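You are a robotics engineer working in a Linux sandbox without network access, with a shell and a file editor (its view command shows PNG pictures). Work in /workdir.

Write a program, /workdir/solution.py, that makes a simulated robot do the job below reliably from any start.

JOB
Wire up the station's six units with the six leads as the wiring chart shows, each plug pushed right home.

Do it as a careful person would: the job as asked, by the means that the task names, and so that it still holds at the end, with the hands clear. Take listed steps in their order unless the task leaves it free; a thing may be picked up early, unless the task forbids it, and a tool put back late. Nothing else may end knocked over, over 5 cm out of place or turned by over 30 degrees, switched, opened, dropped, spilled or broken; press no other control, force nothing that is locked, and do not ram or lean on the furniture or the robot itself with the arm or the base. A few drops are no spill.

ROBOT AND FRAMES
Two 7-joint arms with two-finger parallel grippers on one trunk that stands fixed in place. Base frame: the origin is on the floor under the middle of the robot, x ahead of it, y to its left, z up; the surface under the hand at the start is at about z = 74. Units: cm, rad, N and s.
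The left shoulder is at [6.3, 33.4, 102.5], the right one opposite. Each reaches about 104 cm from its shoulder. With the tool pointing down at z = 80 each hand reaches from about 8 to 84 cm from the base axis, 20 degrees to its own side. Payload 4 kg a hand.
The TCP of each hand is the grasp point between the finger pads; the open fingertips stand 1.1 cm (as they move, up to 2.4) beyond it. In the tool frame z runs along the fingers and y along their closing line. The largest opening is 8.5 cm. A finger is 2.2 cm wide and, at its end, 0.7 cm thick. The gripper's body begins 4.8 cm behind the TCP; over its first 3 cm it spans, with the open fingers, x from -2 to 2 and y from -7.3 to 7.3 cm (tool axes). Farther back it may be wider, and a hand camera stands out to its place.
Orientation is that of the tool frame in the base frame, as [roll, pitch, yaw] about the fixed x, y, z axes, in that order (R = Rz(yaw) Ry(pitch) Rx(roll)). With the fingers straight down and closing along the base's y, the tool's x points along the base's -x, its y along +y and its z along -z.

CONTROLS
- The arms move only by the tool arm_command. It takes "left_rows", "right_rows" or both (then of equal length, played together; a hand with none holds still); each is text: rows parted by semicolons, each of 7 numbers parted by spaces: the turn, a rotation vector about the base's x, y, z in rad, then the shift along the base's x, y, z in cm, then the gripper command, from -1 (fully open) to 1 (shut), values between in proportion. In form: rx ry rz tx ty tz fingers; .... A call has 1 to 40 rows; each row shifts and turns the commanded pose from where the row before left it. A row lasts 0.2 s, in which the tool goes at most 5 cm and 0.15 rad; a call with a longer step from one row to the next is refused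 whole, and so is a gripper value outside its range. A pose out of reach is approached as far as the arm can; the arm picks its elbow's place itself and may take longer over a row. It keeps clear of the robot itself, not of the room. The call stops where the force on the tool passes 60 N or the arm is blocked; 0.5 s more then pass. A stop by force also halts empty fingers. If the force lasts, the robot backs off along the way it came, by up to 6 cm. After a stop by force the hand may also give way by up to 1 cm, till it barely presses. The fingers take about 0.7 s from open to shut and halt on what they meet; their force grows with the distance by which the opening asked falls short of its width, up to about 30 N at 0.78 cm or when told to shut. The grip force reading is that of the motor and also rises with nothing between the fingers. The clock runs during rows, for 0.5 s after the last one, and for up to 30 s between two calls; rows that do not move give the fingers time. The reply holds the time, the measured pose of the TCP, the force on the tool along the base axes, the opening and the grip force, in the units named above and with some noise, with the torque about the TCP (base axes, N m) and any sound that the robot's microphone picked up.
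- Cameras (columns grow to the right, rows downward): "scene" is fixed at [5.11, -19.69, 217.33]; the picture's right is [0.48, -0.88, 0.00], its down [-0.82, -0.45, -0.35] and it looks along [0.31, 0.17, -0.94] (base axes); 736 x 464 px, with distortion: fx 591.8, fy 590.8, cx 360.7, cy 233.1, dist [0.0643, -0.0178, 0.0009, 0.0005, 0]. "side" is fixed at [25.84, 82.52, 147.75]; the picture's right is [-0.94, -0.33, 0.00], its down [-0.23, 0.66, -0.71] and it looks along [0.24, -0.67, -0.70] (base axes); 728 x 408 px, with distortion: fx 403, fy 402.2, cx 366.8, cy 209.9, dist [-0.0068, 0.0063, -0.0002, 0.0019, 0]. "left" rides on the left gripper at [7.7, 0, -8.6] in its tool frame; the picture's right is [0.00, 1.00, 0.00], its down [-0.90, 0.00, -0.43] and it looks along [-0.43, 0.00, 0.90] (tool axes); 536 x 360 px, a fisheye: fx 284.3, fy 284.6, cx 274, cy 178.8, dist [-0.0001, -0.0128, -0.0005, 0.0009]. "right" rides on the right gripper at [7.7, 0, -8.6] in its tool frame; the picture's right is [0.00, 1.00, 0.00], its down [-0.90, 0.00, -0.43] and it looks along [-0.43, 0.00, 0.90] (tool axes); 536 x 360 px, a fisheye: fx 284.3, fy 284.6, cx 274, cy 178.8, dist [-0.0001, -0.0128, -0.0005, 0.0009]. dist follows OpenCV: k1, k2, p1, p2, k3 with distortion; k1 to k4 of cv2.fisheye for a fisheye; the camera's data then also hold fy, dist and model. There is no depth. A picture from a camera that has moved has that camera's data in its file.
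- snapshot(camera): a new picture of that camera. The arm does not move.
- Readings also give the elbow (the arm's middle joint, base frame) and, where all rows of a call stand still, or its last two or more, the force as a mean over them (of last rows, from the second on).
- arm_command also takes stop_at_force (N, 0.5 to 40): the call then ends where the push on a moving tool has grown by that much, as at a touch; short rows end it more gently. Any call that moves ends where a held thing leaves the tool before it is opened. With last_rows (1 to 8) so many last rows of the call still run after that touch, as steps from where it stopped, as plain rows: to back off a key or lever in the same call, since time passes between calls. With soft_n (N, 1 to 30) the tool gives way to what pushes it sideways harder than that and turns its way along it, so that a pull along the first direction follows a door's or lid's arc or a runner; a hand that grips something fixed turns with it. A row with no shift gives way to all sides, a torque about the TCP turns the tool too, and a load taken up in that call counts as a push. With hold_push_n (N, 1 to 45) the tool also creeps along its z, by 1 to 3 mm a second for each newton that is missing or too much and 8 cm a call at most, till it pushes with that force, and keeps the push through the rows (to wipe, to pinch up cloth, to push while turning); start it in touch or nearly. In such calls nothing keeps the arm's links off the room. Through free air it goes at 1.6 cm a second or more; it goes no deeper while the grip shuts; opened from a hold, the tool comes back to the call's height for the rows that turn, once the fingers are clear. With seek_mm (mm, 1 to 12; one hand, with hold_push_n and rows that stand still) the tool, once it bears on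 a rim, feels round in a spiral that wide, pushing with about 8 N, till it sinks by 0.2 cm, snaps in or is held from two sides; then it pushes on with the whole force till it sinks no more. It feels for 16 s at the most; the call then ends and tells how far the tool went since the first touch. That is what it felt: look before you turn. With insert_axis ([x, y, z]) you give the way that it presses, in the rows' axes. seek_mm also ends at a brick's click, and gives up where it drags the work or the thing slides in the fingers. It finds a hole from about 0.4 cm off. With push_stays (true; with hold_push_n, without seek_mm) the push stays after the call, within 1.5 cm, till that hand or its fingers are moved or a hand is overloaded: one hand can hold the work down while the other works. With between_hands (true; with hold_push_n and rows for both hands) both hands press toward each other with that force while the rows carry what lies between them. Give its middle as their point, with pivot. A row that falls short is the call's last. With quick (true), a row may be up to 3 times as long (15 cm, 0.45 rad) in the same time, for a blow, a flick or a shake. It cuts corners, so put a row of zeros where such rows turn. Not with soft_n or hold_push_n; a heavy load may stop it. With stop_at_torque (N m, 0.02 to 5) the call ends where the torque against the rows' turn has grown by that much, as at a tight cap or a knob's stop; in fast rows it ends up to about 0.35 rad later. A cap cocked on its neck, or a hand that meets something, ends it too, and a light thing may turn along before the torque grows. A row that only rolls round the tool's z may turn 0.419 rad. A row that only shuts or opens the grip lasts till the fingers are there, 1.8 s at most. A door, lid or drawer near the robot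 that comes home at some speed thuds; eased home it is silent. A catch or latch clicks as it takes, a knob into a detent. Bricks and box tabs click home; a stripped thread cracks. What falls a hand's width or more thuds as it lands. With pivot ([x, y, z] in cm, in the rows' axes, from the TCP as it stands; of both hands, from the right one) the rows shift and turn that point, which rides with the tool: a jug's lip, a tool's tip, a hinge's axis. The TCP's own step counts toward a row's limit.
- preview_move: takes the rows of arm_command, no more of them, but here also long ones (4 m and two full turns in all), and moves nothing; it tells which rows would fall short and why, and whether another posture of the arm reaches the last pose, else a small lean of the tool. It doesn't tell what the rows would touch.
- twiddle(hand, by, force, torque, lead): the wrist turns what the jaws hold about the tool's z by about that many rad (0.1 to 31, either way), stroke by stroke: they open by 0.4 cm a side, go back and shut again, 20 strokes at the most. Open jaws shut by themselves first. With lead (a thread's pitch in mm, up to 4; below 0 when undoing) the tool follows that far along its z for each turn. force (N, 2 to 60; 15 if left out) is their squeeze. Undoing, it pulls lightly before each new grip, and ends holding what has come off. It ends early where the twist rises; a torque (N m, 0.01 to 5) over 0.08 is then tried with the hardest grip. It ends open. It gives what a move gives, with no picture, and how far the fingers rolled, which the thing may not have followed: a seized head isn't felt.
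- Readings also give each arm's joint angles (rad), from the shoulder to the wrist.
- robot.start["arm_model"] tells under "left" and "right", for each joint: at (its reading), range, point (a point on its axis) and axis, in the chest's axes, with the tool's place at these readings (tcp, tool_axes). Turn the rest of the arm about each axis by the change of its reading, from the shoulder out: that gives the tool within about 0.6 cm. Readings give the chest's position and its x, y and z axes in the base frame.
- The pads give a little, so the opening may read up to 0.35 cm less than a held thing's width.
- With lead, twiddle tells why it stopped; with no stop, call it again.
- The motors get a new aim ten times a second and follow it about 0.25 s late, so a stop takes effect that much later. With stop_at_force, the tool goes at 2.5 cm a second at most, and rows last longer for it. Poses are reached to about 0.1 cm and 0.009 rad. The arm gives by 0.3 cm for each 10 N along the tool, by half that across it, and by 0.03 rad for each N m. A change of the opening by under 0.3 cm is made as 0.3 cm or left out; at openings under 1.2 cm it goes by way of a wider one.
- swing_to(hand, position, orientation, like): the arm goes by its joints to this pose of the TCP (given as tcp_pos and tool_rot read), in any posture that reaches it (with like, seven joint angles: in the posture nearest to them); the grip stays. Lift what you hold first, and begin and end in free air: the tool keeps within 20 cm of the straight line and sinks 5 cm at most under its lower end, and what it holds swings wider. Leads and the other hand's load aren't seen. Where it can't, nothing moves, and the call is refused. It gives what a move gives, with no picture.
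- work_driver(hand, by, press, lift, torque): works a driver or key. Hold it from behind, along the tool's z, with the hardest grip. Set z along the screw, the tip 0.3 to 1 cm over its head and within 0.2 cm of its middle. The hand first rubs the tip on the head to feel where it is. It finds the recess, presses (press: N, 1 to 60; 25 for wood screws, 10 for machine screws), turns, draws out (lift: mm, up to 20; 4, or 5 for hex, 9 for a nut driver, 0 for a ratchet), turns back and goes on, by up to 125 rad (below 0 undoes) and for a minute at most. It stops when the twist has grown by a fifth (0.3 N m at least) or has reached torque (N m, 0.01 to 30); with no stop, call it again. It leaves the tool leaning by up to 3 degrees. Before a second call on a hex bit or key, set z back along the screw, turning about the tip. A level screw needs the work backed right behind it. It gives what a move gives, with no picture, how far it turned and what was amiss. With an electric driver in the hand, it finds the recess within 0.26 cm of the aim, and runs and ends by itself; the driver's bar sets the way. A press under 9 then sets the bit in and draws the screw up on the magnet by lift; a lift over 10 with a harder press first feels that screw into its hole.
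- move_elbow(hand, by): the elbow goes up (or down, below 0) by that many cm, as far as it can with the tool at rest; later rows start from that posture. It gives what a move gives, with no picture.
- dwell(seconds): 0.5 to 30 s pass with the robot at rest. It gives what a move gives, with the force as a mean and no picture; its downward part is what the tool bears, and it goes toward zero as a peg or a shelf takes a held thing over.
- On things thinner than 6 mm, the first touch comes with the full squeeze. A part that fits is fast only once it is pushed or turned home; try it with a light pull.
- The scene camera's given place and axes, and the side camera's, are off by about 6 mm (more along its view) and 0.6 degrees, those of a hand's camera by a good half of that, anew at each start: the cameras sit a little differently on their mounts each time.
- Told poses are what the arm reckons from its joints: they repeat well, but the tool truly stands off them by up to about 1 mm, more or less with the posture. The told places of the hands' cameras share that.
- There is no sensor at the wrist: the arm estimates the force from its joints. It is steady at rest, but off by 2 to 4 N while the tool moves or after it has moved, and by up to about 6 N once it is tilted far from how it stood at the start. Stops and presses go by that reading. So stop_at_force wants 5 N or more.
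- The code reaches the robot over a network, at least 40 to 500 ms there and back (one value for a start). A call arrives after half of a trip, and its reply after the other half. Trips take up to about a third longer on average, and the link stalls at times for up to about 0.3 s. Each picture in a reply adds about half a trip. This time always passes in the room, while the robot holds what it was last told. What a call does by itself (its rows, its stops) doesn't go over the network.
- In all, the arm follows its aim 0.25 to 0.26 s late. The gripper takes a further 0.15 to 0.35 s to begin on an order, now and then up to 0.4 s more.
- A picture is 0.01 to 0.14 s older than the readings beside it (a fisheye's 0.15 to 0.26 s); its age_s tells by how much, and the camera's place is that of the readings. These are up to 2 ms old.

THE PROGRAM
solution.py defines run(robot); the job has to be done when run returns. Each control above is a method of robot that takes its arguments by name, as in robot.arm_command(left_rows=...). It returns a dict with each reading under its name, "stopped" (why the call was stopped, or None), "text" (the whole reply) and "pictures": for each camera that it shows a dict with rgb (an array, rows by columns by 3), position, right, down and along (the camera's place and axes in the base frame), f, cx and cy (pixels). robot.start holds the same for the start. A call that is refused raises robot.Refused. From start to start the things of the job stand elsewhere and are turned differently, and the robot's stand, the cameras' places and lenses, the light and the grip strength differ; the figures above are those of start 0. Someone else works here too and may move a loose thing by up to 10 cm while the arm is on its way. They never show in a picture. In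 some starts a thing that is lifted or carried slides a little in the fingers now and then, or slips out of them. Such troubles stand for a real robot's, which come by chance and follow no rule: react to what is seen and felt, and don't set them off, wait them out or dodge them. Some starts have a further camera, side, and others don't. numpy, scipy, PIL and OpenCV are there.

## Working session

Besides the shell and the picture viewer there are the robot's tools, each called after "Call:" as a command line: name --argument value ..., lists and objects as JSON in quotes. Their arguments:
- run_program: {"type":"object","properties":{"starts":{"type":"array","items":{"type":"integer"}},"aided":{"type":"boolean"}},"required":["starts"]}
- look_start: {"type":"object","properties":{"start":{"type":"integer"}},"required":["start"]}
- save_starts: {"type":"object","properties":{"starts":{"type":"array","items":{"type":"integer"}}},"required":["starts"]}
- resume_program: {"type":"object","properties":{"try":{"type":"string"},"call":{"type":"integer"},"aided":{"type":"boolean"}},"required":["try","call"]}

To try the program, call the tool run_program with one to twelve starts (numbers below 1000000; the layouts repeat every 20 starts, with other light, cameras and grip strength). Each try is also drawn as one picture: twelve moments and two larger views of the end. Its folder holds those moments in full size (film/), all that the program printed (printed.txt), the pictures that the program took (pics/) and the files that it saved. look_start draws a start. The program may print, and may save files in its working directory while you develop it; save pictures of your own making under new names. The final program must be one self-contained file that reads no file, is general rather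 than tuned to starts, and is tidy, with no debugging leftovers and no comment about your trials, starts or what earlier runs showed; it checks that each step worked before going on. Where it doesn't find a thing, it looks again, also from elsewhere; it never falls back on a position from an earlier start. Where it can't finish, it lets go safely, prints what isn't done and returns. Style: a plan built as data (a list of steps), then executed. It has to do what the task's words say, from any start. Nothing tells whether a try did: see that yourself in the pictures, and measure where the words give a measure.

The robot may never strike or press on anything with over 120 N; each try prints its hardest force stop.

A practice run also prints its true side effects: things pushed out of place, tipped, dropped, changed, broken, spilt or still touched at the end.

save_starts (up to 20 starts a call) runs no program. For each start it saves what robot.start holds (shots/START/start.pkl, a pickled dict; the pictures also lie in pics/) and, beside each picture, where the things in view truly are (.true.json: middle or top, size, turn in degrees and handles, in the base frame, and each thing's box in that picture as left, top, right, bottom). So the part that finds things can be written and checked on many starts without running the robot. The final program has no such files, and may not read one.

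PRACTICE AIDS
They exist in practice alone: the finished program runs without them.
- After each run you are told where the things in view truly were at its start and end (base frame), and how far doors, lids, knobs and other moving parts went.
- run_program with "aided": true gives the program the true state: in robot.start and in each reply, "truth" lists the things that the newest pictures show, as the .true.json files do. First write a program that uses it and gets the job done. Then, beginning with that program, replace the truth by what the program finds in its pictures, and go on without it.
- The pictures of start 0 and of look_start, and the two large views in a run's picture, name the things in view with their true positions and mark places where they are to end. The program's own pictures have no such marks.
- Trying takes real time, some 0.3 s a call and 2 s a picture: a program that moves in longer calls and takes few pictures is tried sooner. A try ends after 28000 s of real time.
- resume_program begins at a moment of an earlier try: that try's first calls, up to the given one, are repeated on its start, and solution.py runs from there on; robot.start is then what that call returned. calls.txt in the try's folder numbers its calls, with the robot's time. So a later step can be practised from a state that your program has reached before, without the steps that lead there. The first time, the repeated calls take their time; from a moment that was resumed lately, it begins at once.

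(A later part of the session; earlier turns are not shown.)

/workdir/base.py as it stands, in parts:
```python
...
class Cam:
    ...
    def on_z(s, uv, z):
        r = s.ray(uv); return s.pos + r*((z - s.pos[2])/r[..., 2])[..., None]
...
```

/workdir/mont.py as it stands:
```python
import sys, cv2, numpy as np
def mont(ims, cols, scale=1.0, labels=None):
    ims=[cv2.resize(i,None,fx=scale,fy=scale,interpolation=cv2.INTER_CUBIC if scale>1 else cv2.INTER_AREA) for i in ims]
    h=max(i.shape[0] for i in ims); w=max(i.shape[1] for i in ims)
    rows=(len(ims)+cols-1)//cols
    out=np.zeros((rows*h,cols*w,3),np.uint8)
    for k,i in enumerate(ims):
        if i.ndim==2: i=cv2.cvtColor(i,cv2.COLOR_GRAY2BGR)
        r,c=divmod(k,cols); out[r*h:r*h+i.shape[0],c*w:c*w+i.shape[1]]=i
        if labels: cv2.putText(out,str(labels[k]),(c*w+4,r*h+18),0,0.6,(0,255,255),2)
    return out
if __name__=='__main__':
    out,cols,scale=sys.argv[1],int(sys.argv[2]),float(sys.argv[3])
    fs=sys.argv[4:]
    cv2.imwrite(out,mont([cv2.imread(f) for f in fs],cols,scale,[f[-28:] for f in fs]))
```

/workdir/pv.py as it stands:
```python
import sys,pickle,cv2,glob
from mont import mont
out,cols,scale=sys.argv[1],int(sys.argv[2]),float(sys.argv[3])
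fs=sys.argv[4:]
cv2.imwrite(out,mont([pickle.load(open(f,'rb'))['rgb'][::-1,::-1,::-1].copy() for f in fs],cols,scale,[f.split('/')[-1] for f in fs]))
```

View /workdir/v/a.png

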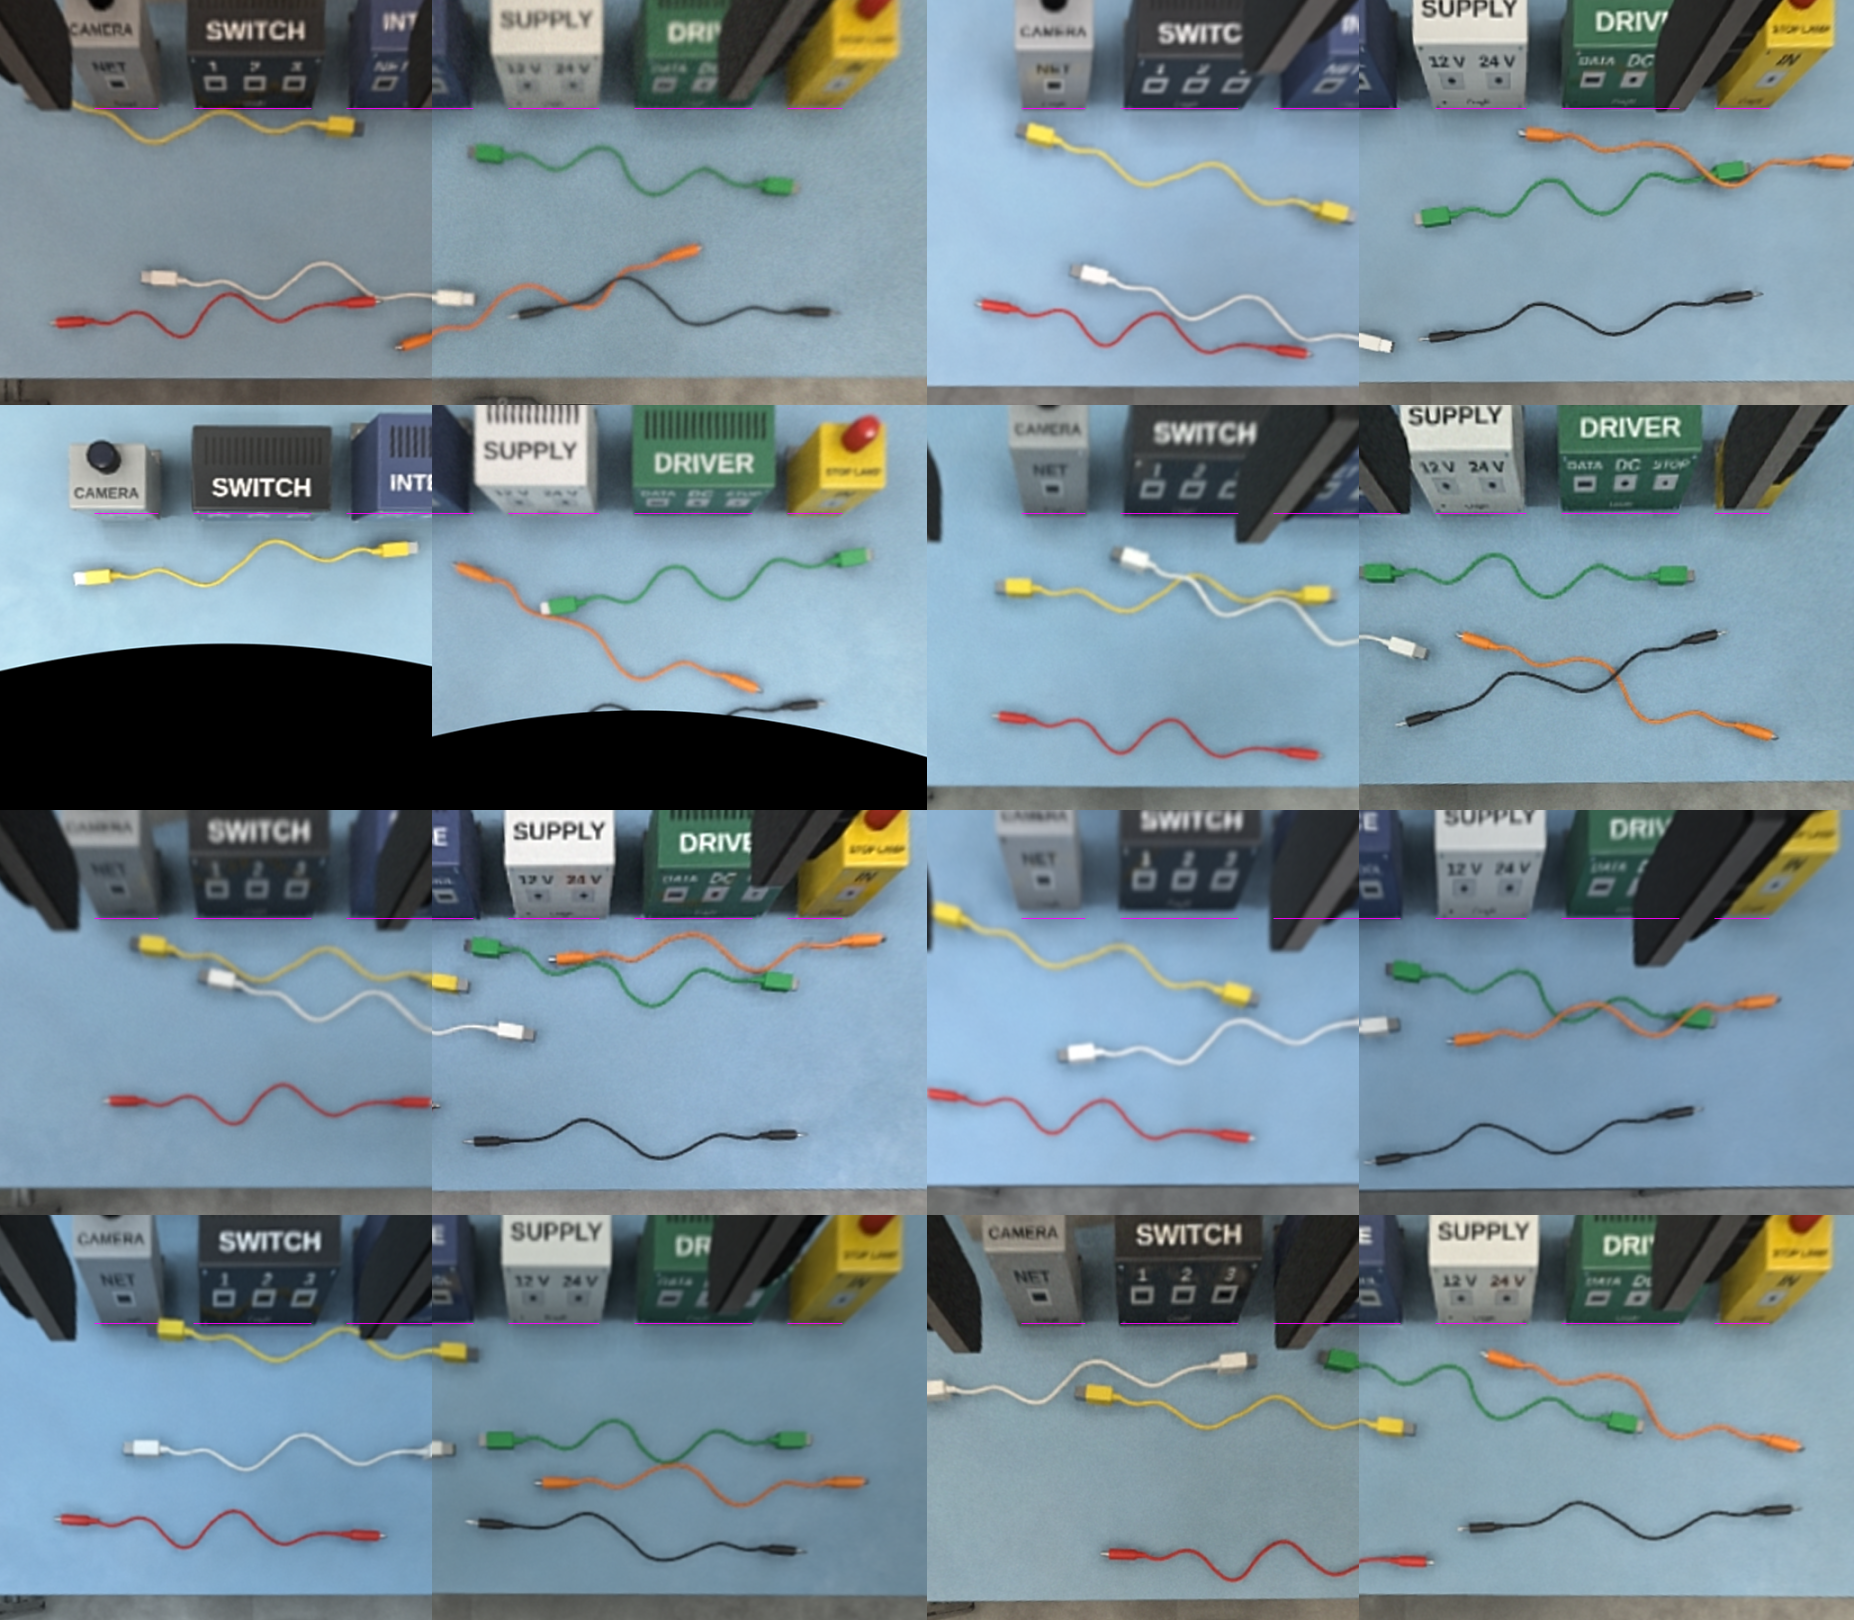

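```bash
cd /workdir
cat > t5.py <<'E'
from base import *
from mont import mont
import glob
TB=np.array([.82,1,1.12])
def balance(rgb):
    im=rgb.astype(np.float32)
    m=(im[...,2]>im[...,0]*1.1)&(im[...,1]>im[...,0]*1.05)&(im[...,1]>60)&(im[...,2]>im[...,1]*1.0)&(im[...,2]<im[...,1]*1.3)
    return im/np.median(im[m],0)*TB
rows=pickle.load(open('rows.pkl','rb'))
ims=[]
for s in range(20):
    st=pickle.load(open(f'shots/{s}/start.pkl','rb'))
    pl=np.zeros((300,380,3),np.uint8)
    for hi,h in enumerate(['left','right']):
        c=Cam(st['pictures'][h]); I=cv2.GaussianBlur(balance(c.rgb),(0,0),.7)
        uv=np.stack(np.meshgrid(np.arange(536),np.arange(360)),-1)
        P=c.on_z(uv,74); b=rows[s]
        m=(P[...,0]<b[0]-1)&(P[...,0]>b[0]-29)&(abs(P[...,1]-b[1])<55)&(uv[...,1]<215)&(abs(uv[...,0]-270)<230)
        p=I[m]; lum=p.sum(-1)/2.94; d=p/(lum[:,None]+.02)-TB
        x=(d[:,0]-d[:,2]); y=d[:,1]-(d[:,0]+d[:,2])/2
        X=np.clip(40+x*130,0,379).astype(int); Y=np.clip(170-y*130,0,299).astype(int)
        pl[Y,X]=np.clip(p[:,::-1]*160,0,255)
    for a in (45,5,-13): cv2.line(pl,(40,170),(int(40+400*np.cos(np.radians(a))),int(170-400*np.sin(np.radians(a)))),(90,90,90),1)
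    cv2.circle(pl,(40,170),65,(90,90,90),1)
    ims.append(pl)
cv2.imwrite('v/a.png',mont(ims,5,1,list(range(20))))
E
python3 t5.py
```

```text
(no output)
```

View /workdir/v/a.png

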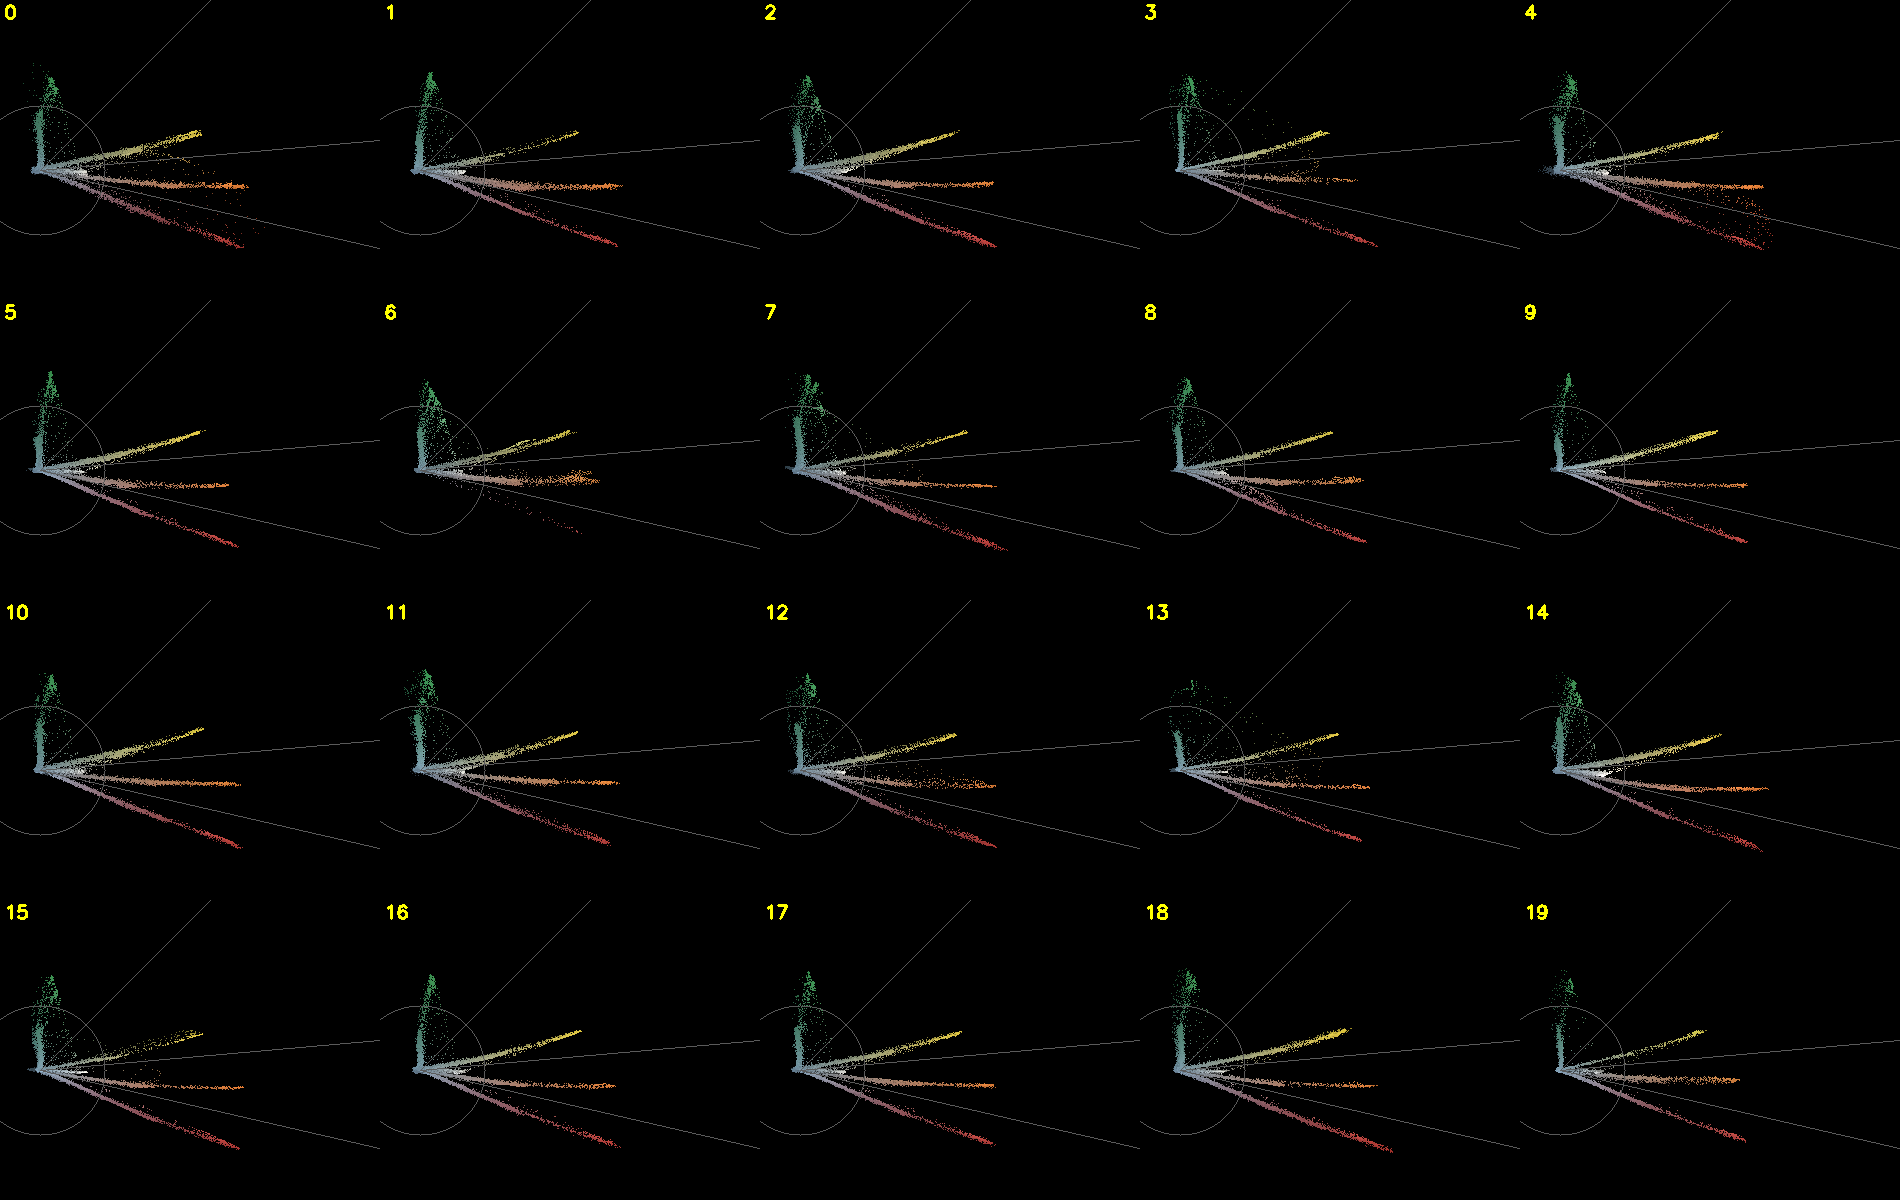

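```bash
cd /workdir; mkdir -p src; cat > src/a_head.py <<'E'
"""Wires up the station: six leads, twelve plugs, found and checked with the hand cameras.

The wiring chart is the list CHART. make_plan() turns it into a list of steps, run() executes them.
Lengths are in cm, angles in rad. The station's own frame has its origin on the table below the middle
of the units' front faces, x into the units, y to the left and z up.
"""
import math
from collections import namedtuple

import cv2
import numpy as np
from scipy import ndimage
from scipy.optimize import least_squares, minimize
from scipy.spatial.transform import Rotation

# ---------------------------------------------------------------- the job and its parts

CHART = [
    ("yellow", ("CAMERA", "NET"), ("SWITCH", "1")),
    ("white", ("SWITCH", "3"), ("INTERFACE", "NET")),
    ("red", ("SUPPLY", "12 V"), ("INTERFACE", "DC")),
    ("green", ("INTERFACE", "TOOL"), ("DRIVER", "DATA")),
    ("orange", ("SUPPLY", "24 V"), ("DRIVER", "DC")),
    ("black", ("DRIVER", "STOP"), ("STOP LAMP", "IN")),
]

# A plug's body, its nose (length, width, height) and the mouth of its socket (width, height).
Kind = namedtuple("Kind", "round length width height nose mouth")
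NET = Kind(False, 2.8, 1.5, 1.4, (1.1, 1.17, 0.8), (1.35, 1.0))
DATA = Kind(False, 3.0, 1.7, 1.1, (0.8, 1.2, 0.45), (1.4, 0.65))
POWER = Kind(True, 3.1, 1.2, 1.2, (0.8, 0.55, 0.55), (0.7, 0.7))
JACK = Kind(True, 2.7, 1.1, 1.1, (1.35, 0.35, 0.35), (0.5, 0.5))
KINDS = {"yellow": NET, "white": NET, "red": POWER, "green": DATA, "orange": POWER, "black": JACK}
SLEEVE = 1.1  # length of the strain relief behind a plug's body
CORD = 0.4  # thickness of a cord

# A unit's middle (y), width, depth, height, the height of a lens or lamp on it, and its colour.
Unit = namedtuple("Unit", "y width depth height knob colour")
UNITS = {
    "CAMERA": Unit(38.0, 7.0, 6.0, 8.5, 2.2, (0.95, 0.95, 0.95)),
    "SWITCH": Unit(24.0, 13.0, 7.5, 7.5, 0.0, (0.35, 0.35, 0.37)),
    "INTERFACE": Unit(6.5, 14.0, 8.0, 8.0, 0.0, (0.4, 0.45, 0.8)),
    "SUPPLY": Unit(-9.5, 10.0, 10.0, 8.0, 0.0, (1.3, 1.3, 1.28)),
    "DRIVER": Unit(-25.0, 13.0, 8.0, 7.5, 0.0, (0.3, 0.65, 0.45)),
    "STOP LAMP": Unit(-38.5, 6.0, 6.0, 7.5, 2.6, (1.3, 1.1, 0.35)),
}
# Each socket's kind and its place (y) from the middle of its unit.
SOCKETS = {
    ("CAMERA", "NET"): (NET, 0.0),
    ("SWITCH", "1"): (NET, 4.05), ("SWITCH", "2"): (NET, 0.0), ("SWITCH", "3"): (NET, -4.05),
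    ("INTERFACE", "NET"): (NET, 4.35), ("INTERFACE", "DC"): (POWER, 0.0), ("INTERFACE", "TOOL"): (DATA, -4.35),
    ("SUPPLY", "12 V"): (POWER, 2.35), ("SUPPLY", "24 V"): (POWER, -2.35),
    ("DRIVER", "DATA"): (DATA, 4.05), ("DRIVER", "DC"): (POWER, 0.0), ("DRIVER", "STOP"): (JACK, -4.05),
    ("STOP LAMP", "IN"): (JACK, 0.0),
}
SOCKET_HEIGHT = 4.0
TABLE_Z = 74.0  # the table's rough height; the true one is measured
TABLE_COLOUR = np.array([0.82, 1.0, 1.12], np.float32)  # colours are taken relative to the table's

HANDS = ("left", "right")
X, Y, Z = np.eye(3)


def turn(axis, angle):
    return Rotation.from_rotvec(np.asarray(axis, float) * angle).as_matrix()


def tool_axes(yaw, tilt, lean=0.0):
    """Fingers down, hand camera behind them; tilt swings the fingers forward, lean to the left."""
    return turn(Z, yaw) @ turn(Y, -tilt) @ turn(X, lean) @ np.diag([-1.0, 1.0, -1.0])


def wrap(angle):
    return (angle + math.pi) % math.tau - math.pi


def ahead(yaw):
    return np.array([math.cos(yaw), math.sin(yaw), 0.0])


E
cat > src/b_view.py <<'E'
# ---------------------------------------------------------------- pictures

class View:
    """A hand camera's picture: fisheye geometry, and colours balanced to the table's."""

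    def __init__(self, picture, mount=None):
        u, _, v = np.linalg.svd(np.array([picture["right"], picture["down"], picture["along"]], float))
        self.told_axes, self.told_place = u @ v, np.array(picture["position"], float)
        self.focal = np.array([picture["f"], picture.get("fy", picture["f"])])
        self.centre = np.array([picture["cx"], picture["cy"]])
        self.dist = np.array(picture["dist"], float)
        self.set_mount(np.zeros(6) if mount is None else mount)
        rgb = np.asarray(picture["rgb"], np.float32)
        red, green, blue = np.moveaxis(cv2.GaussianBlur(rgb, (0, 0), 1.0), -1, 0)
        table = (green > 1.05 * red) & (blue > green) & (blue < 1.3 * green) & (green > 60)
        self.image = rgb / (np.median(rgb[table], 0) if table.sum() > 500 else 150 * TABLE_COLOUR) * TABLE_COLOUR
        self.size = np.array(rgb.shape[1::-1])

    def set_mount(self, mount):
        """mount: how far the camera is off its told pose; a shift and a turn in its own axes."""
        self.place = self.told_place + mount[:3] @ self.told_axes
        self.axes = Rotation.from_rotvec(mount[3:]).as_matrix() @ self.told_axes

    def bend(self, angle):
        a, k = angle * angle, self.dist
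        return 1 + a * (k[0] + a * (k[1] + a * (k[2] + a * k[3])))

    def pixel(self, points):
        q = (np.asarray(points, float) - self.place) @ self.axes.T
        radius = np.hypot(q[..., 0], q[..., 1]) + 1e-9
        angle = np.minimum(np.arctan2(radius, q[..., 2]), 1.6)
        return q[..., :2] * (angle * self.bend(angle) / radius)[..., None] * self.focal + self.centre

    def ray(self, pixels):
        m = (np.asarray(pixels, float) - self.centre) / self.focal
        radius = np.hypot(m[..., 0], m[..., 1]) + 1e-9
        angle = radius
        for _ in range(5):
            angle = radius / self.bend(angle)
        return np.concatenate([m * (np.sin(angle) / radius)[..., None], np.cos(angle)[..., None]], -1) @ self.axes

    def on_level(self, pixels, z):
        ray = self.ray(pixels)
        return self.place + ray * ((z - self.place[2]) / np.minimum(ray[..., 2], -0.05))[..., None]

    def shows(self, points, margin=6):
        pixels = self.pixel(points)
        inside = ((pixels > margin) & (pixels < self.size - margin)).all(-1)
        return inside & (np.linalg.norm(pixels - self.centre, axis=-1) < 1.02 * self.focal[0] - margin)

    def sample(self, layer, points, outside=0.0):
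        """The layer's values at a 2-D array of points."""
        pixels = self.pixel(points).astype(np.float32)
        return cv2.remap(layer, pixels[..., 0], pixels[..., 1], cv2.INTER_LINEAR, borderValue=(outside,) * 3)


def grid(origin, first, second, steps_first, steps_second):
    return origin + steps_first[:, None, None] * first + steps_second[None, :, None] * second


def tint(colours):
    """Warmth, greenness and brightness, scaled so that 1 is a clear difference."""
    red, green, blue = np.moveaxis(np.asarray(colours, np.float32), -1, 0)
    total = red + green + blue + 0.15
    return np.stack([8 * (red - blue) / total, 6 * (2 * green - red - blue) / total, 1.5 * np.log(total)], -1)


E
cat > src/c_station.py <<'E'
# ---------------------------------------------------------------- the station

class Station:
    """The row of units: its frame, and where each socket was measured."""

    def __init__(self, x, y, yaw, z=TABLE_Z):
        self.origin, self.yaw, self.axes = np.array([x, y, z], float), yaw, turn(Z, yaw)
        self.sockets = {name: self.to_base([0.0, UNITS[name[0]].y + y, SOCKET_HEIGHT])
                        for name, (_, y) in SOCKETS.items()}

    def to_base(self, points):
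        return self.origin + np.asarray(points, float) @ self.axes.T

    def to_own(self, points):
        return (np.asarray(points, float) - self.origin) @ self.axes


def find_station(views):
    """Slides a coloured model of the row over the table. Returns the best place and how well it fits."""
    points, colours = [], []
    for unit in UNITS.values():
        for y in unit.y + np.linspace(-1, 1, 7) * (unit.width / 2 - 0.4):
            top = [((x, y, unit.height), unit.colour) for x in np.linspace(0.4, unit.depth - 0.8, 4)]
            front = [((0, y, z), 0.7 * np.array(unit.colour)) for z in (0.5, 1.5, unit.height - 0.6)]
            for point, colour in top + front + [((x, y, 0), 0.85 * TABLE_COLOUR) for x in (-0.5, -1.5)]:
                points.append(point)
                colours.append(colour)
    points, colours = np.array(points) + TABLE_Z * Z, tint(colours)
    layers = [tint(view.image) for view in views]

    def fit(poses):
        cos, sin = np.cos(poses[:, 2:]), np.sin(poses[:, 2:])
        placed = np.stack([poses[:, :1] + cos * points[:, 0] - sin * points[:, 1],
                           poses[:, 1:2] + sin * points[:, 0] + cos * points[:, 1],
                           np.broadcast_to(points[:, 2], (len(poses), len(points)))], -1)
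        return np.mean([np.exp(-((view.sample(layer, placed, 9.0) - colours) ** 2).sum(-1)).mean(-1)
                        for view, layer in zip(views, layers)], 0)

    poses = np.array([(x, y, yaw) for x in np.arange(40, 86, 2.0) for y in np.arange(-36, 30, 2.0)
                      for yaw in np.arange(-3, 4) * 0.08])
    best = poses[np.concatenate([fit(part) for part in np.array_split(poses, 10)]).argmax()]
    simplex = best + np.vstack([np.zeros(3), np.diag([1.0, 1.0, 0.03])])
    result = minimize(lambda pose: -fit(pose[None])[0], best, method="Nelder-Mead",
                      options={"initial_simplex": simplex, "xatol": 0.01, "fatol": 1e-3})
    return Station(*result.x), -result.fun


def find_mouth(view, station, name, reach):
    """Looks for a socket's dark mouth in its pale frame. Returns its pixel and how clear it is, or None."""
    kind, place, step = SOCKETS[name][0], station.sockets[name], 0.05
    if not view.shows(place, 15):
        return None
    across, up = np.arange(-18, 19) * step, np.arange(-16, 17) * step
    y, z = np.meshgrid(across, up, indexing="ij")
    if kind.round:
        outside = np.hypot(y, z) - kind.mouth[0] / 2
    else:
        outside = np.maximum(abs(y) - kind.mouth[0] / 2, abs(z) - kind.mouth[1] / 2)
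    pattern = np.clip(0.5 + outside / 0.2, 0, 1).astype(np.float32)
    extra = round(reach / step)
    points = grid(place, station.axes[:, 1], Z, np.arange(-18 - extra, 19 + extra) * step,
                  np.arange(-16 - extra, 17 + extra) * step)
    patch = view.sample(view.image[..., 1:].mean(-1), points)
    match = cv2.matchTemplate(patch, pattern, cv2.TM_CCOEFF_NORMED)
    i, j = np.unravel_index(match.argmax(), match.shape)
    if match[i, j] < 0.8 or not (0 < i < 2 * extra and 0 < j < 2 * extra):
        return None
    di, dj = [(a - c) / (2 * (a - 2 * b + c) - 1e-9) for a, b, c in (match[i - 1:i + 2, j], match[i, j - 1:j + 2])]
    return view.pixel(place + step * ((i + di - extra) * station.axes[:, 1] + (j + dj - extra) * Z)), match[i, j]


E
cat > src/d_arms.py <<'E'
# ---------------------------------------------------------------- the arms

FULL_OPENING = 8.5


class Arms:
    """Moves the hands through poses (place, axes), and keeps track of what they were last told."""

    def __init__(self, robot):
        self.robot, self.reply = robot, robot.start
        self.aim = {hand: self.pose(hand) for hand in HANDS}
        self.opening = {hand: FULL_OPENING for hand in HANDS}
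        self.mount = {hand: np.zeros(6) for hand in HANDS}

    def pose(self, hand):
        return (np.array(self.reply[hand + "_tcp_pos"], float),
                Rotation.from_euler("xyz", self.reply[hand + "_tool_rot"]).as_matrix())

    def width(self, hand):
        return self.reply[hand + "_grip_width"]

    def force(self, hand):
        return np.array(self.reply.get(hand + "_mean force", self.reply[hand + "_ft_force"]), float)

    def rows(self, hand, poses, step=4.0, spin=0.13):
        place, axes = self.aim[hand]
        rows = []
        for next_place, next_axes in poses:
            shift, twist = next_place - place, Rotation.from_matrix(next_axes @ axes.T).as_rotvec()
            count = max(1, math.ceil(max(np.linalg.norm(shift) / step, np.linalg.norm(twist) / spin)))
            rows += [np.concatenate([twist, shift]) / count] * count
            place, axes = next_place, next_axes
        return rows

    def text(self, hand, rows):
        fingers = 1 - 2 * self.opening[hand] / FULL_OPENING
        return "; ".join(" ".join("%.5f" % value for value in (*row, fingers)) for row in rows)

    def send(self, rows, **options):
        """Plays the rows of one or both hands. Returns why they were stopped, or None."""
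        count = max(map(len, rows.values()))
        rows = {hand: list(part) + [np.zeros(6)] * (count - len(part)) for hand, part in rows.items()}
        for first in range(0, count, 40):
            parts = {hand: part[first:first + 40] for hand, part in rows.items()}
            self.reply = self.robot.arm_command(
                **{hand + "_rows": self.text(hand, part) for hand, part in parts.items()}, **options)
            trace(self, parts, options)  # DEV
            for hand, part in parts.items():
                place, axes = self.aim[hand]
                for row in part:
                    place, axes = place + row[3:], Rotation.from_rotvec(row[:3]).as_matrix() @ axes
                astray = np.linalg.norm(place - self.pose(hand)[0]) > 1.5
                self.aim[hand] = self.pose(hand) if self.reply["stopped"] or astray else (place, axes)
            if self.reply["stopped"]:
                return self.reply["stopped"]
        return None

    def move(self, hand, *poses, step=4.0, spin=0.13, **options):
        return self.send({hand: self.rows(hand, poses, step, spin)}, **options)

    def rest(self, hand, rows=1, **options):
        return self.send({hand: [np.zeros(6)] * rows}, **options)

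    def grip(self, hand, opening):
        self.opening[hand] = opening
        return self.rest(hand)

    def look(self, hand):
        picture = self.robot.snapshot(camera=hand)
        keep(self, hand, picture)  # DEV
        return View(picture["pictures"][hand], self.mount[hand])


E
cat > src/z_dev.py <<'E'
# ---- DEV helpers
import pickle, time
_N = [0]; TAG = ['']; _LOG = open('trace.txt', 'w') if __name__ != 'sol' else None
def trace(arms, parts, options):
    r = arms.reply
    extra = [l[:150] for l in r['text'].split('\n') if not any(l.startswith(k) for k in ('left_', 'right_', 'chest', 't:', 'left joints', 'right joints'))]
    for h, p in parts.items():
        _LOG.write('t=%.1f %s n=%d d=%s o=%.2f %s -> %s %s F %s T %s w %.2f gf %.1f J %s %s\n' % (r['t'], h, len(p), np.sum(p, 0).round(2).tolist(), arms.opening[h], options or '', r[h+'_tcp_pos'], r[h+'_tool_rot'], r[h+'_ft_force'], r[h+'_ft_torque'], r[h+'_grip_width'], r[h+'_grasp_force'], np.round(r[h+'_joint angles'], 1).tolist(), extra))
    _LOG.flush()
TRUTH = [None]
def keep(arms, h, r):
    p = dict(r['pictures'][h]); p['tcp'], p['tool'] = arms.pose(h); p['width'] = arms.width(h); p['truth'] = r.get('truth'); p['mount'] = arms.mount[h].copy(); p['hand'] = h; p['t'] = arms.reply['t']
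    p['poses'] = {k: arms.pose(k) for k in HANDS}
    TRUTH[0] = r.get('truth')
    name = 'p%03d_%s_%s.pkl' % (_N[0], h, TAG[0]); _N[0] += 1
    _LOG.write('   picture %s\n' % name)
    pickle.dump(p, open(name, 'wb'))
E
cat > e3.py <<'E'
CAMERA = np.array([7.6, 0, -8.6])
def looking(st, y, dist, yaw, tilt, lean=0., off=.12):
    R = tool_axes(st.yaw+yaw, tilt, lean)
    d = R @ np.array([-math.sin(.44-off), 0, math.cos(.44-off)])
    cam = st.to_base([0, y, 4]) - dist*d
    return cam - R @ CAMERA, R
def run(robot):
    a = Arms(robot)
    st, q = find_station([View(robot.start['pictures'][h]) for h in HANDS]); print(st.origin, st.yaw, q)
    for (yl, yr, dist, yaw, tilt) in [(22, -22, 27, 0, .35), (31, -10, 21, 0, .6), (24, -14, 24, -.6, .55), (12, -30, 24, .6, .55), (3, -34, 21, 0, .6), (16, -20, 24, 0, .9)]:
        a.send({'left': a.rows('left', [looking(st, yl, dist, yaw, tilt)]), 'right': a.rows('right', [looking(st, yr, dist, yaw, tilt)])})
        a.rest('left'); TAG[0] = 'cal'
        for h in HANDS: print(h, (a.pose(h)[0]-a.aim[h][0]).round(2), Rotation.from_matrix(a.pose(h)[1]@a.aim[h][1].T).as_rotvec().round(3), st.to_own(a.pose(h)[0]).round(1)); a.look(h)
    R = tool_axes(0, -.1)
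    a.send({h: a.rows(h, [(st.to_base([-23, y, 36]) - R @ CAMERA, R)]) for h, y in (('left', 25), ('right', -25))}); a.rest('left'); TAG[0] = 'survey'
    for h in HANDS: print(h, (a.pose(h)[0]-a.aim[h][0]).round(2)); a.look(h)
    a.grip('left', 3); a.grip('right', 1.5); TAG[0] = 'fingers'
    for h in HANDS: a.look(h)
E
cat src/[a-d]_*.py e3.py src/z_dev.py > solution.py
```

```text
(no output)
```

Call:
run_program --starts '[0,6,11,13]' --aided true

```text
start 0: the program ran to its end; ended at 30 s after 32 calls; force stops 0; side effects: none; picture: runs/004_start0/film.png
truly, at the start (base frame, cm): yellow lead middle [51.6, 29.4, 74.5]; yellow plug middle [55.4, 45.3, 74.7], turned -8.0 degrees; yellow plug middle [50.6, 13.1, 74.7], turned 172.0 degrees; white lead middle [48.4, 14.3, 74.3]; white plug middle [47.9, 30.5, 74.8], turned 6.0 degrees; white plug middle [51.9, -1.7, 74.7], turned -173.0 degrees; red lead middle [44.7, 35.8, 74.2]; red plug middle [38.6, 50.4, 74.6], turned 23.0 degrees; red plug middle [51.2, 21.0, 74.6], turned -157.0 degrees; green lead middle [46.8, -26.3, 74.2]; green plug middle [44.0, -10.6, 74.5], turned 10.0 degrees; green plug middle [49.4, -42.1, 74.5], turned -170.0 degrees; orange lead middle [40.0, -19.9, 74.2]; orange plug middle [38.4, -4.0, 74.6], turned 6.0 degrees; orange plug middle [41.6, -35.8, 74.6], turned -174.0 degrees; black lead middle [39.3, -17.7, 74.3]
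truly, at the end (base frame, cm): yellow lead middle [51.6, 29.4, 74.5]; yellow plug middle [55.4, 45.3, 74.7], turned -8.0 degrees; yellow plug middle [50.6, 13.1, 74.7], turned 172.0 degrees; white lead middle [48.4, 14.3, 74.3]; white plug middle [47.9, 30.5, 74.8], turned 6.0 degrees; white plug middle [51.9, -1.7, 74.7], turned -173.0 degrees; red lead middle [44.7, 35.8, 74.2]; red plug middle [38.6, 50.4, 74.6], turned 23.0 degrees; red plug middle [51.2, 21.0, 74.6], turned -157.0 degrees; green lead middle [46.8, -26.3, 74.2]; green plug middle [44.0, -10.6, 74.5], turned 10.0 degrees; green plug middle [49.4, -42.1, 74.5], turned -170.0 degrees; orange lead middle [40.0, -19.9, 74.2]; orange plug middle [38.4, -4.0, 74.6], turned 6.0 degrees; orange plug middle [41.6, -35.8, 74.6], turned -174.0 degrees; black lead middle [39.3, -17.7, 74.3]
[57.3130808  -1.19522425 74.        ] 0.0041421705399788625 0.5937458276748657
left [-0.09  0.04  0.01] [-0.002  0.001  0.002] [-6.8 22.  19.7]
right [-0.02 -0.04  0.08] [-0.001 -0.001 -0.001] [ -6.7 -22.   19.8]
left [-0.05  0.03  0.07] [0.001 0.003 0.001] [-5.6 31.  14. ]
right [-0.03 -0.    0.07] [ 0.001 -0.001  0.002] [ -5.6 -10.   14. ]
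left [-0.01 -0.03  0.01] [-0.    -0.001  0.007] [-6.1 28.1 16.1]
right [-0.02 -0.02  0.03] [0.002 0.001 0.001] [-6.1 -9.9 16.2]
left [0.   0.05 0.  ] [-0.001  0.002  0.001] [-6.1 11.5 16.1]
right [-0.01  0.03  0.  ] [0. 0. 0.] [ -6.1 -31.7  16.2]
left [-0.07  0.08  0.06] [0.001 0.001 0.004] [-5.7  3.1 14. ]
right [0.03 0.05 0.02] [ 0.005 -0.001  0.007] [ -5.6 -34.   13.9]
left [ 0.01  0.02 -0.02] [-0.     0.002  0.001] [-8.4  9.5 13.4]
right [-0.05  0.05  0.03] [0.    0.    0.002] [ -8.  -27.6  13.5]
left [ 0.01  0.06 -0.01]
right [-0.    0.01  0.04]

start 6: the program ran to its end; ended at 35 s after 32 calls; force stops 0; side effects: none; picture: runs/004_start6/film.png
truly, at the start (base frame, cm): yellow lead middle [47.1, 3.5, 74.3]; yellow plug middle [45.5, 19.8, 74.7], turned 5.0 degrees; yellow plug middle [48.6, -12.6, 74.7], turned -175.0 degrees; white lead middle [33.0, 2.2, 74.3]; white plug middle [35.0, 18.4, 74.7], turned -8.0 degrees; white plug middle [30.3, -13.8, 74.7], turned 172.0 degrees; red lead middle [30.2, 12.9, 74.2]; red plug middle [30.3, 28.8, 74.6], turned 0.0 degrees; red plug middle [30.4, -3.2, 74.6], turned -180.0 degrees; green lead middle [44.5, -48.1, 74.2]; green plug middle [41.8, -32.4, 74.5], turned 10.0 degrees; green plug middle [47.2, -63.9, 74.5], turned -170.0 degrees; orange lead middle [38.0, -36.8, 74.2]; orange plug middle [45.4, -22.5, 74.6], turned -22.0 degrees; orange plug middle [33.4, -52.1, 74.6], turned 158.0 degrees; black lead middle [29.2, -42.8, 74.2]
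truly, at the end (base frame, cm): yellow lead middle [47.1, 3.5, 74.3]; yellow plug middle [45.5, 19.8, 74.7], turned 5.0 degrees; yellow plug middle [48.6, -12.6, 74.7], turned -175.0 degrees; white lead middle [33.0, 2.2, 74.3]; white plug middle [35.0, 18.4, 74.7], turned -8.0 degrees; white plug middle [30.3, -13.8, 74.7], turned 172.0 degrees; red lead middle [30.2, 12.9, 74.2]; red plug middle [30.3, 28.8, 74.6], turned 0.0 degrees; red plug middle [30.4, -3.2, 74.6], turned -180.0 degrees; green lead middle [44.5, -48.1, 74.2]; green plug middle [41.8, -32.4, 74.5], turned 10.0 degrees; green plug middle [47.2, -63.9, 74.5], turned -170.0 degrees; orange lead middle [38.0, -36.8, 74.2]; orange plug middle [45.4, -22.5, 74.6], turned -22.0 degrees; orange plug middle [33.4, -52.1, 74.6], turned 158.0 degrees; black lead middle [29.2, -42.8, 74.2]
[ 52.320549   -21.12926887  74.        ] -0.008101027495489892 0.5336484909057617
left [-0.06 -0.04  0.02] [-0.003  0.003  0.003] [-6.7 22.  19.7]
right [0.02 0.01 0.02] [ 0.002  0.001 -0.002] [ -6.7 -22.   19.7]
left [-0.08 -0.01  0.02] [-0.005  0.001 -0.001] [-5.7 31.  13.9]
right [-0.02  0.    0.02] [0.001 0.005 0.   ] [ -5.6 -10.   13.9]
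left [-0.03 -0.01 -0.03] [-0.003  0.001  0.001] [-6.1 28.2 16.1]
right [-0.02 -0.01  0.  ] [ 0.003 -0.002  0.   ] [-6.1 -9.9 16.1]
left [-0.11  0.01  0.01] [-0.003  0.003  0.002] [-6.2  7.8 16.1]
right [-0.    0.    0.01] [-0.002  0.001 -0.001] [ -6.1 -34.2  16.1]
left [-0.18  0.    0.06] [-0.001  0.003  0.004] [-5.8  3.  14. ]
right [0.03 0.03 0.01] [ 0.003 -0.004  0.003] [ -5.5 -34.   13.9]
left [-0.03 -0.03 -0.04] [0.002 0.002 0.   ] [-8.5  9.5 13.4]
right [ 0.02 -0.01  0.02] [0.001 0.001 0.002] [ -8.  -27.8  13.5]
left [-0.05 -0.05 -0.  ]
right [-0.02  0.04 -0.  ]

start 11: the program ran to its end; ended at 28 s after 32 calls; force stops 0; side effects: none; picture: runs/004_start11/film.png
truly, at the start (base frame, cm): yellow lead middle [63.2, 9.2, 74.3]; yellow plug middle [63.5, 25.5, 74.7], turned -1.0 degrees; yellow plug middle [62.9, -7.0, 74.7], turned 179.0 degrees; white lead middle [61.3, -2.4, 74.3]; white plug middle [66.7, 12.9, 74.7], turned -18.0 degrees; white plug middle [56.7, -18.0, 74.7], turned 162.0 degrees; red lead middle [47.3, 10.2, 74.2]; red plug middle [49.3, 26.0, 74.6], turned -7.0 degrees; red plug middle [45.5, -5.8, 74.6], turned 173.0 degrees; green lead middle [64.8, -31.0, 74.2]; green plug middle [65.0, -15.1, 74.5], turned -1.0 degrees; green plug middle [64.4, -47.0, 74.5], turned 179.0 degrees; orange lead middle [52.4, -40.9, 74.2]; orange plug middle [57.5, -25.7, 74.6], turned -19.0 degrees; orange plug middle [47.3, -56.0, 74.6], turned 162.0 degrees; black lead middle [53.3, -34.9, 74.4]
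truly, at the end (base frame, cm): yellow lead middle [63.2, 9.2, 74.3]; yellow plug middle [63.5, 25.5, 74.7], turned -1.0 degrees; yellow plug middle [62.9, -7.0, 74.7], turned 179.0 degrees; white lead middle [61.3, -2.4, 74.3]; white plug middle [66.7, 12.9, 74.7], turned -18.0 degrees; white plug middle [56.7, -18.0, 74.7], turned 162.0 degrees; red lead middle [47.3, 10.2, 74.2]; red plug middle [49.3, 26.0, 74.6], turned -7.0 degrees; red plug middle [45.5, -5.8, 74.6], turned 173.0 degrees; green lead middle [64.8, -31.0, 74.2]; green plug middle [65.0, -15.1, 74.5], turned -1.0 degrees; green plug middle [64.4, -47.0, 74.5], turned 179.0 degrees; orange lead middle [52.4, -40.9, 74.2]; orange plug middle [57.5, -25.7, 74.6], turned -19.0 degrees; orange plug middle [47.3, -56.0, 74.6], turned 162.0 degrees; black lead middle [53.3, -34.9, 74.4]
[ 71.88758287 -16.63141459  74.        ] 0.010634037156312937 0.5298535823822021
left [-0.05 -0.08 -0.06] [ 0.001  0.004 -0.003] [-6.7 21.9 19.6]
right [-0.08 -0.03 -0.  ] [ 0.002 -0.001 -0.001] [ -6.8 -22.   19.7]
left [-0.03 -0.09 -0.02] [-0.001 -0.    -0.001] [-5.6 30.9 13.9]
right [-0.09 -0.03 -0.03] [-0.001  0.003 -0.002] [ -5.7 -10.   13.9]
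left [ 0.02 -0.08  0.02] [-0.004 -0.001  0.003] [-6.1 28.1 16.1]
right [ 0.01 -0.02  0.02] [ 0.001 -0.003  0.003] [-6.1 -9.9 16.1]
left [-0.01 -0.04 -0.04] [0.004 0.003 0.001] [-6.1  7.8 16.1]
right [ 0.   -0.   -0.03] [-0.004 -0.     0.   ] [ -6.1 -34.2  16.1]
left [-0.03 -0.06 -0.01] [0.003 0.    0.004] [-5.6  2.9 13.9]
right [ 0.01 -0.04  0.02] [0.    0.002 0.   ] [ -5.6 -34.   13.9]
left [-0.   -0.08 -0.02] [0.001 0.001 0.005] [-11.1  15.9  12.8]
right [ 0.01 -0.01 -0.05] [ 0.003 -0.002  0.002] [-11.1 -20.   12.8]
left [-0.02 -0.02  0.03]
right [-0.03  0.01  0.03]

start 13: the program ran to its end; ended at 29 s after 32 calls; force stops 0; side effects: none; picture: runs/004_start13/film.png
truly, at the start (base frame, cm): yellow lead middle [66.6, 31.7, 74.3]; yellow plug middle [70.9, 47.4, 74.7], turned -15.0 degrees; yellow plug middle [62.3, 16.1, 74.7], turned 165.0 degrees; white lead middle [57.6, 17.0, 74.3]; white plug middle [55.9, 33.1, 74.7], turned 6.0 degrees; white plug middle [59.6, 0.8, 74.7], turned -174.0 degrees; red lead middle [49.1, 32.4, 74.2]; red plug middle [51.5, 48.1, 74.6], turned -8.0 degrees; red plug middle [47.0, 16.4, 74.6], turned 172.0 degrees; green lead middle [63.0, -18.2, 74.2]; green plug middle [65.7, -2.5, 74.5], turned -10.0 degrees; green plug middle [60.2, -34.0, 74.5], turned 170.0 degrees; orange lead middle [60.1, -25.1, 74.7]; orange plug middle [58.2, -9.2, 74.6], turned 7.0 degrees; orange plug middle [62.0, -40.9, 74.6], turned -174.0 degrees; black lead middle [47.5, -16.3, 74.2]
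truly, at the end (base frame, cm): yellow lead middle [66.6, 31.7, 74.3]; yellow plug middle [70.9, 47.4, 74.7], turned -15.0 degrees; yellow plug middle [62.3, 16.1, 74.7], turned 165.0 degrees; white lead middle [57.6, 17.0, 74.3]; white plug middle [55.9, 33.1, 74.7], turned 6.0 degrees; white plug middle [59.6, 0.8, 74.7], turned -174.0 degrees; red lead middle [49.1, 32.4, 74.2]; red plug middle [51.5, 48.1, 74.6], turned -8.0 degrees; red plug middle [47.0, 16.4, 74.6], turned 172.0 degrees; green lead middle [63.0, -18.2, 74.2]; green plug middle [65.7, -2.5, 74.5], turned -10.0 degrees; green plug middle [60.2, -34.0, 74.5], turned 170.0 degrees; orange lead middle [60.1, -25.1, 74.7]; orange plug middle [58.2, -9.2, 74.6], turned 7.0 degrees; orange plug middle [62.0, -40.9, 74.6], turned -174.0 degrees; black lead middle [47.5, -16.3, 74.2]
[71.59578064 -1.57431056 74.        ] 0.008624734799563806 0.5770269632339478
left [-0.03  0.01 -0.01] [-0.002  0.004  0.003] [-6.7 22.  19.7]
right [0.05 0.07 0.1 ] [-0.003  0.003  0.001] [ -6.6 -21.9  19.8]
left [0.02 0.01 0.04] [-0.    -0.001 -0.   ] [-5.6 31.  14. ]
right [0.05 0.03 0.05] [-0.003  0.003  0.003] [ -5.5 -10.   14. ]
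left [ 0.04 -0.01 -0.05] [ 0.    -0.     0.002] [-6.  28.1 16.1]
right [0.02 0.04 0.11] [-0.002 -0.001  0.002] [-6.1 -9.8 16.2]
left [ 0.02 -0.    0.08] [-0.003 -0.002  0.   ] [-6.1  7.8 16.2]
right [0.05 0.04 0.04] [-0.002  0.001  0.   ] [ -6.  -34.1  16.2]
left [-0.01 -0.01  0.03] [-0.001 -0.002  0.002] [-5.6  3.  14. ]
right [ 0.04 -0.04  0.03] [-0.003 -0.004  0.004] [ -5.5 -34.   14. ]
left [ 0.07  0.02 -0.04] [-0.001 -0.     0.002] [-11.   16.   12.8]
right [ 0.1  -0.03  0.07] [0.001 0.005 0.001] [-11.  -20.   12.9]
left [ 0.05 -0.05 -0.  ]
right [ 0.05 -0.04  0.01]
```

```bash
cd /workdir; ls runs
```

```text
002_start0
003_start0
004_start0
004_start11
004_start13
004_start6
```

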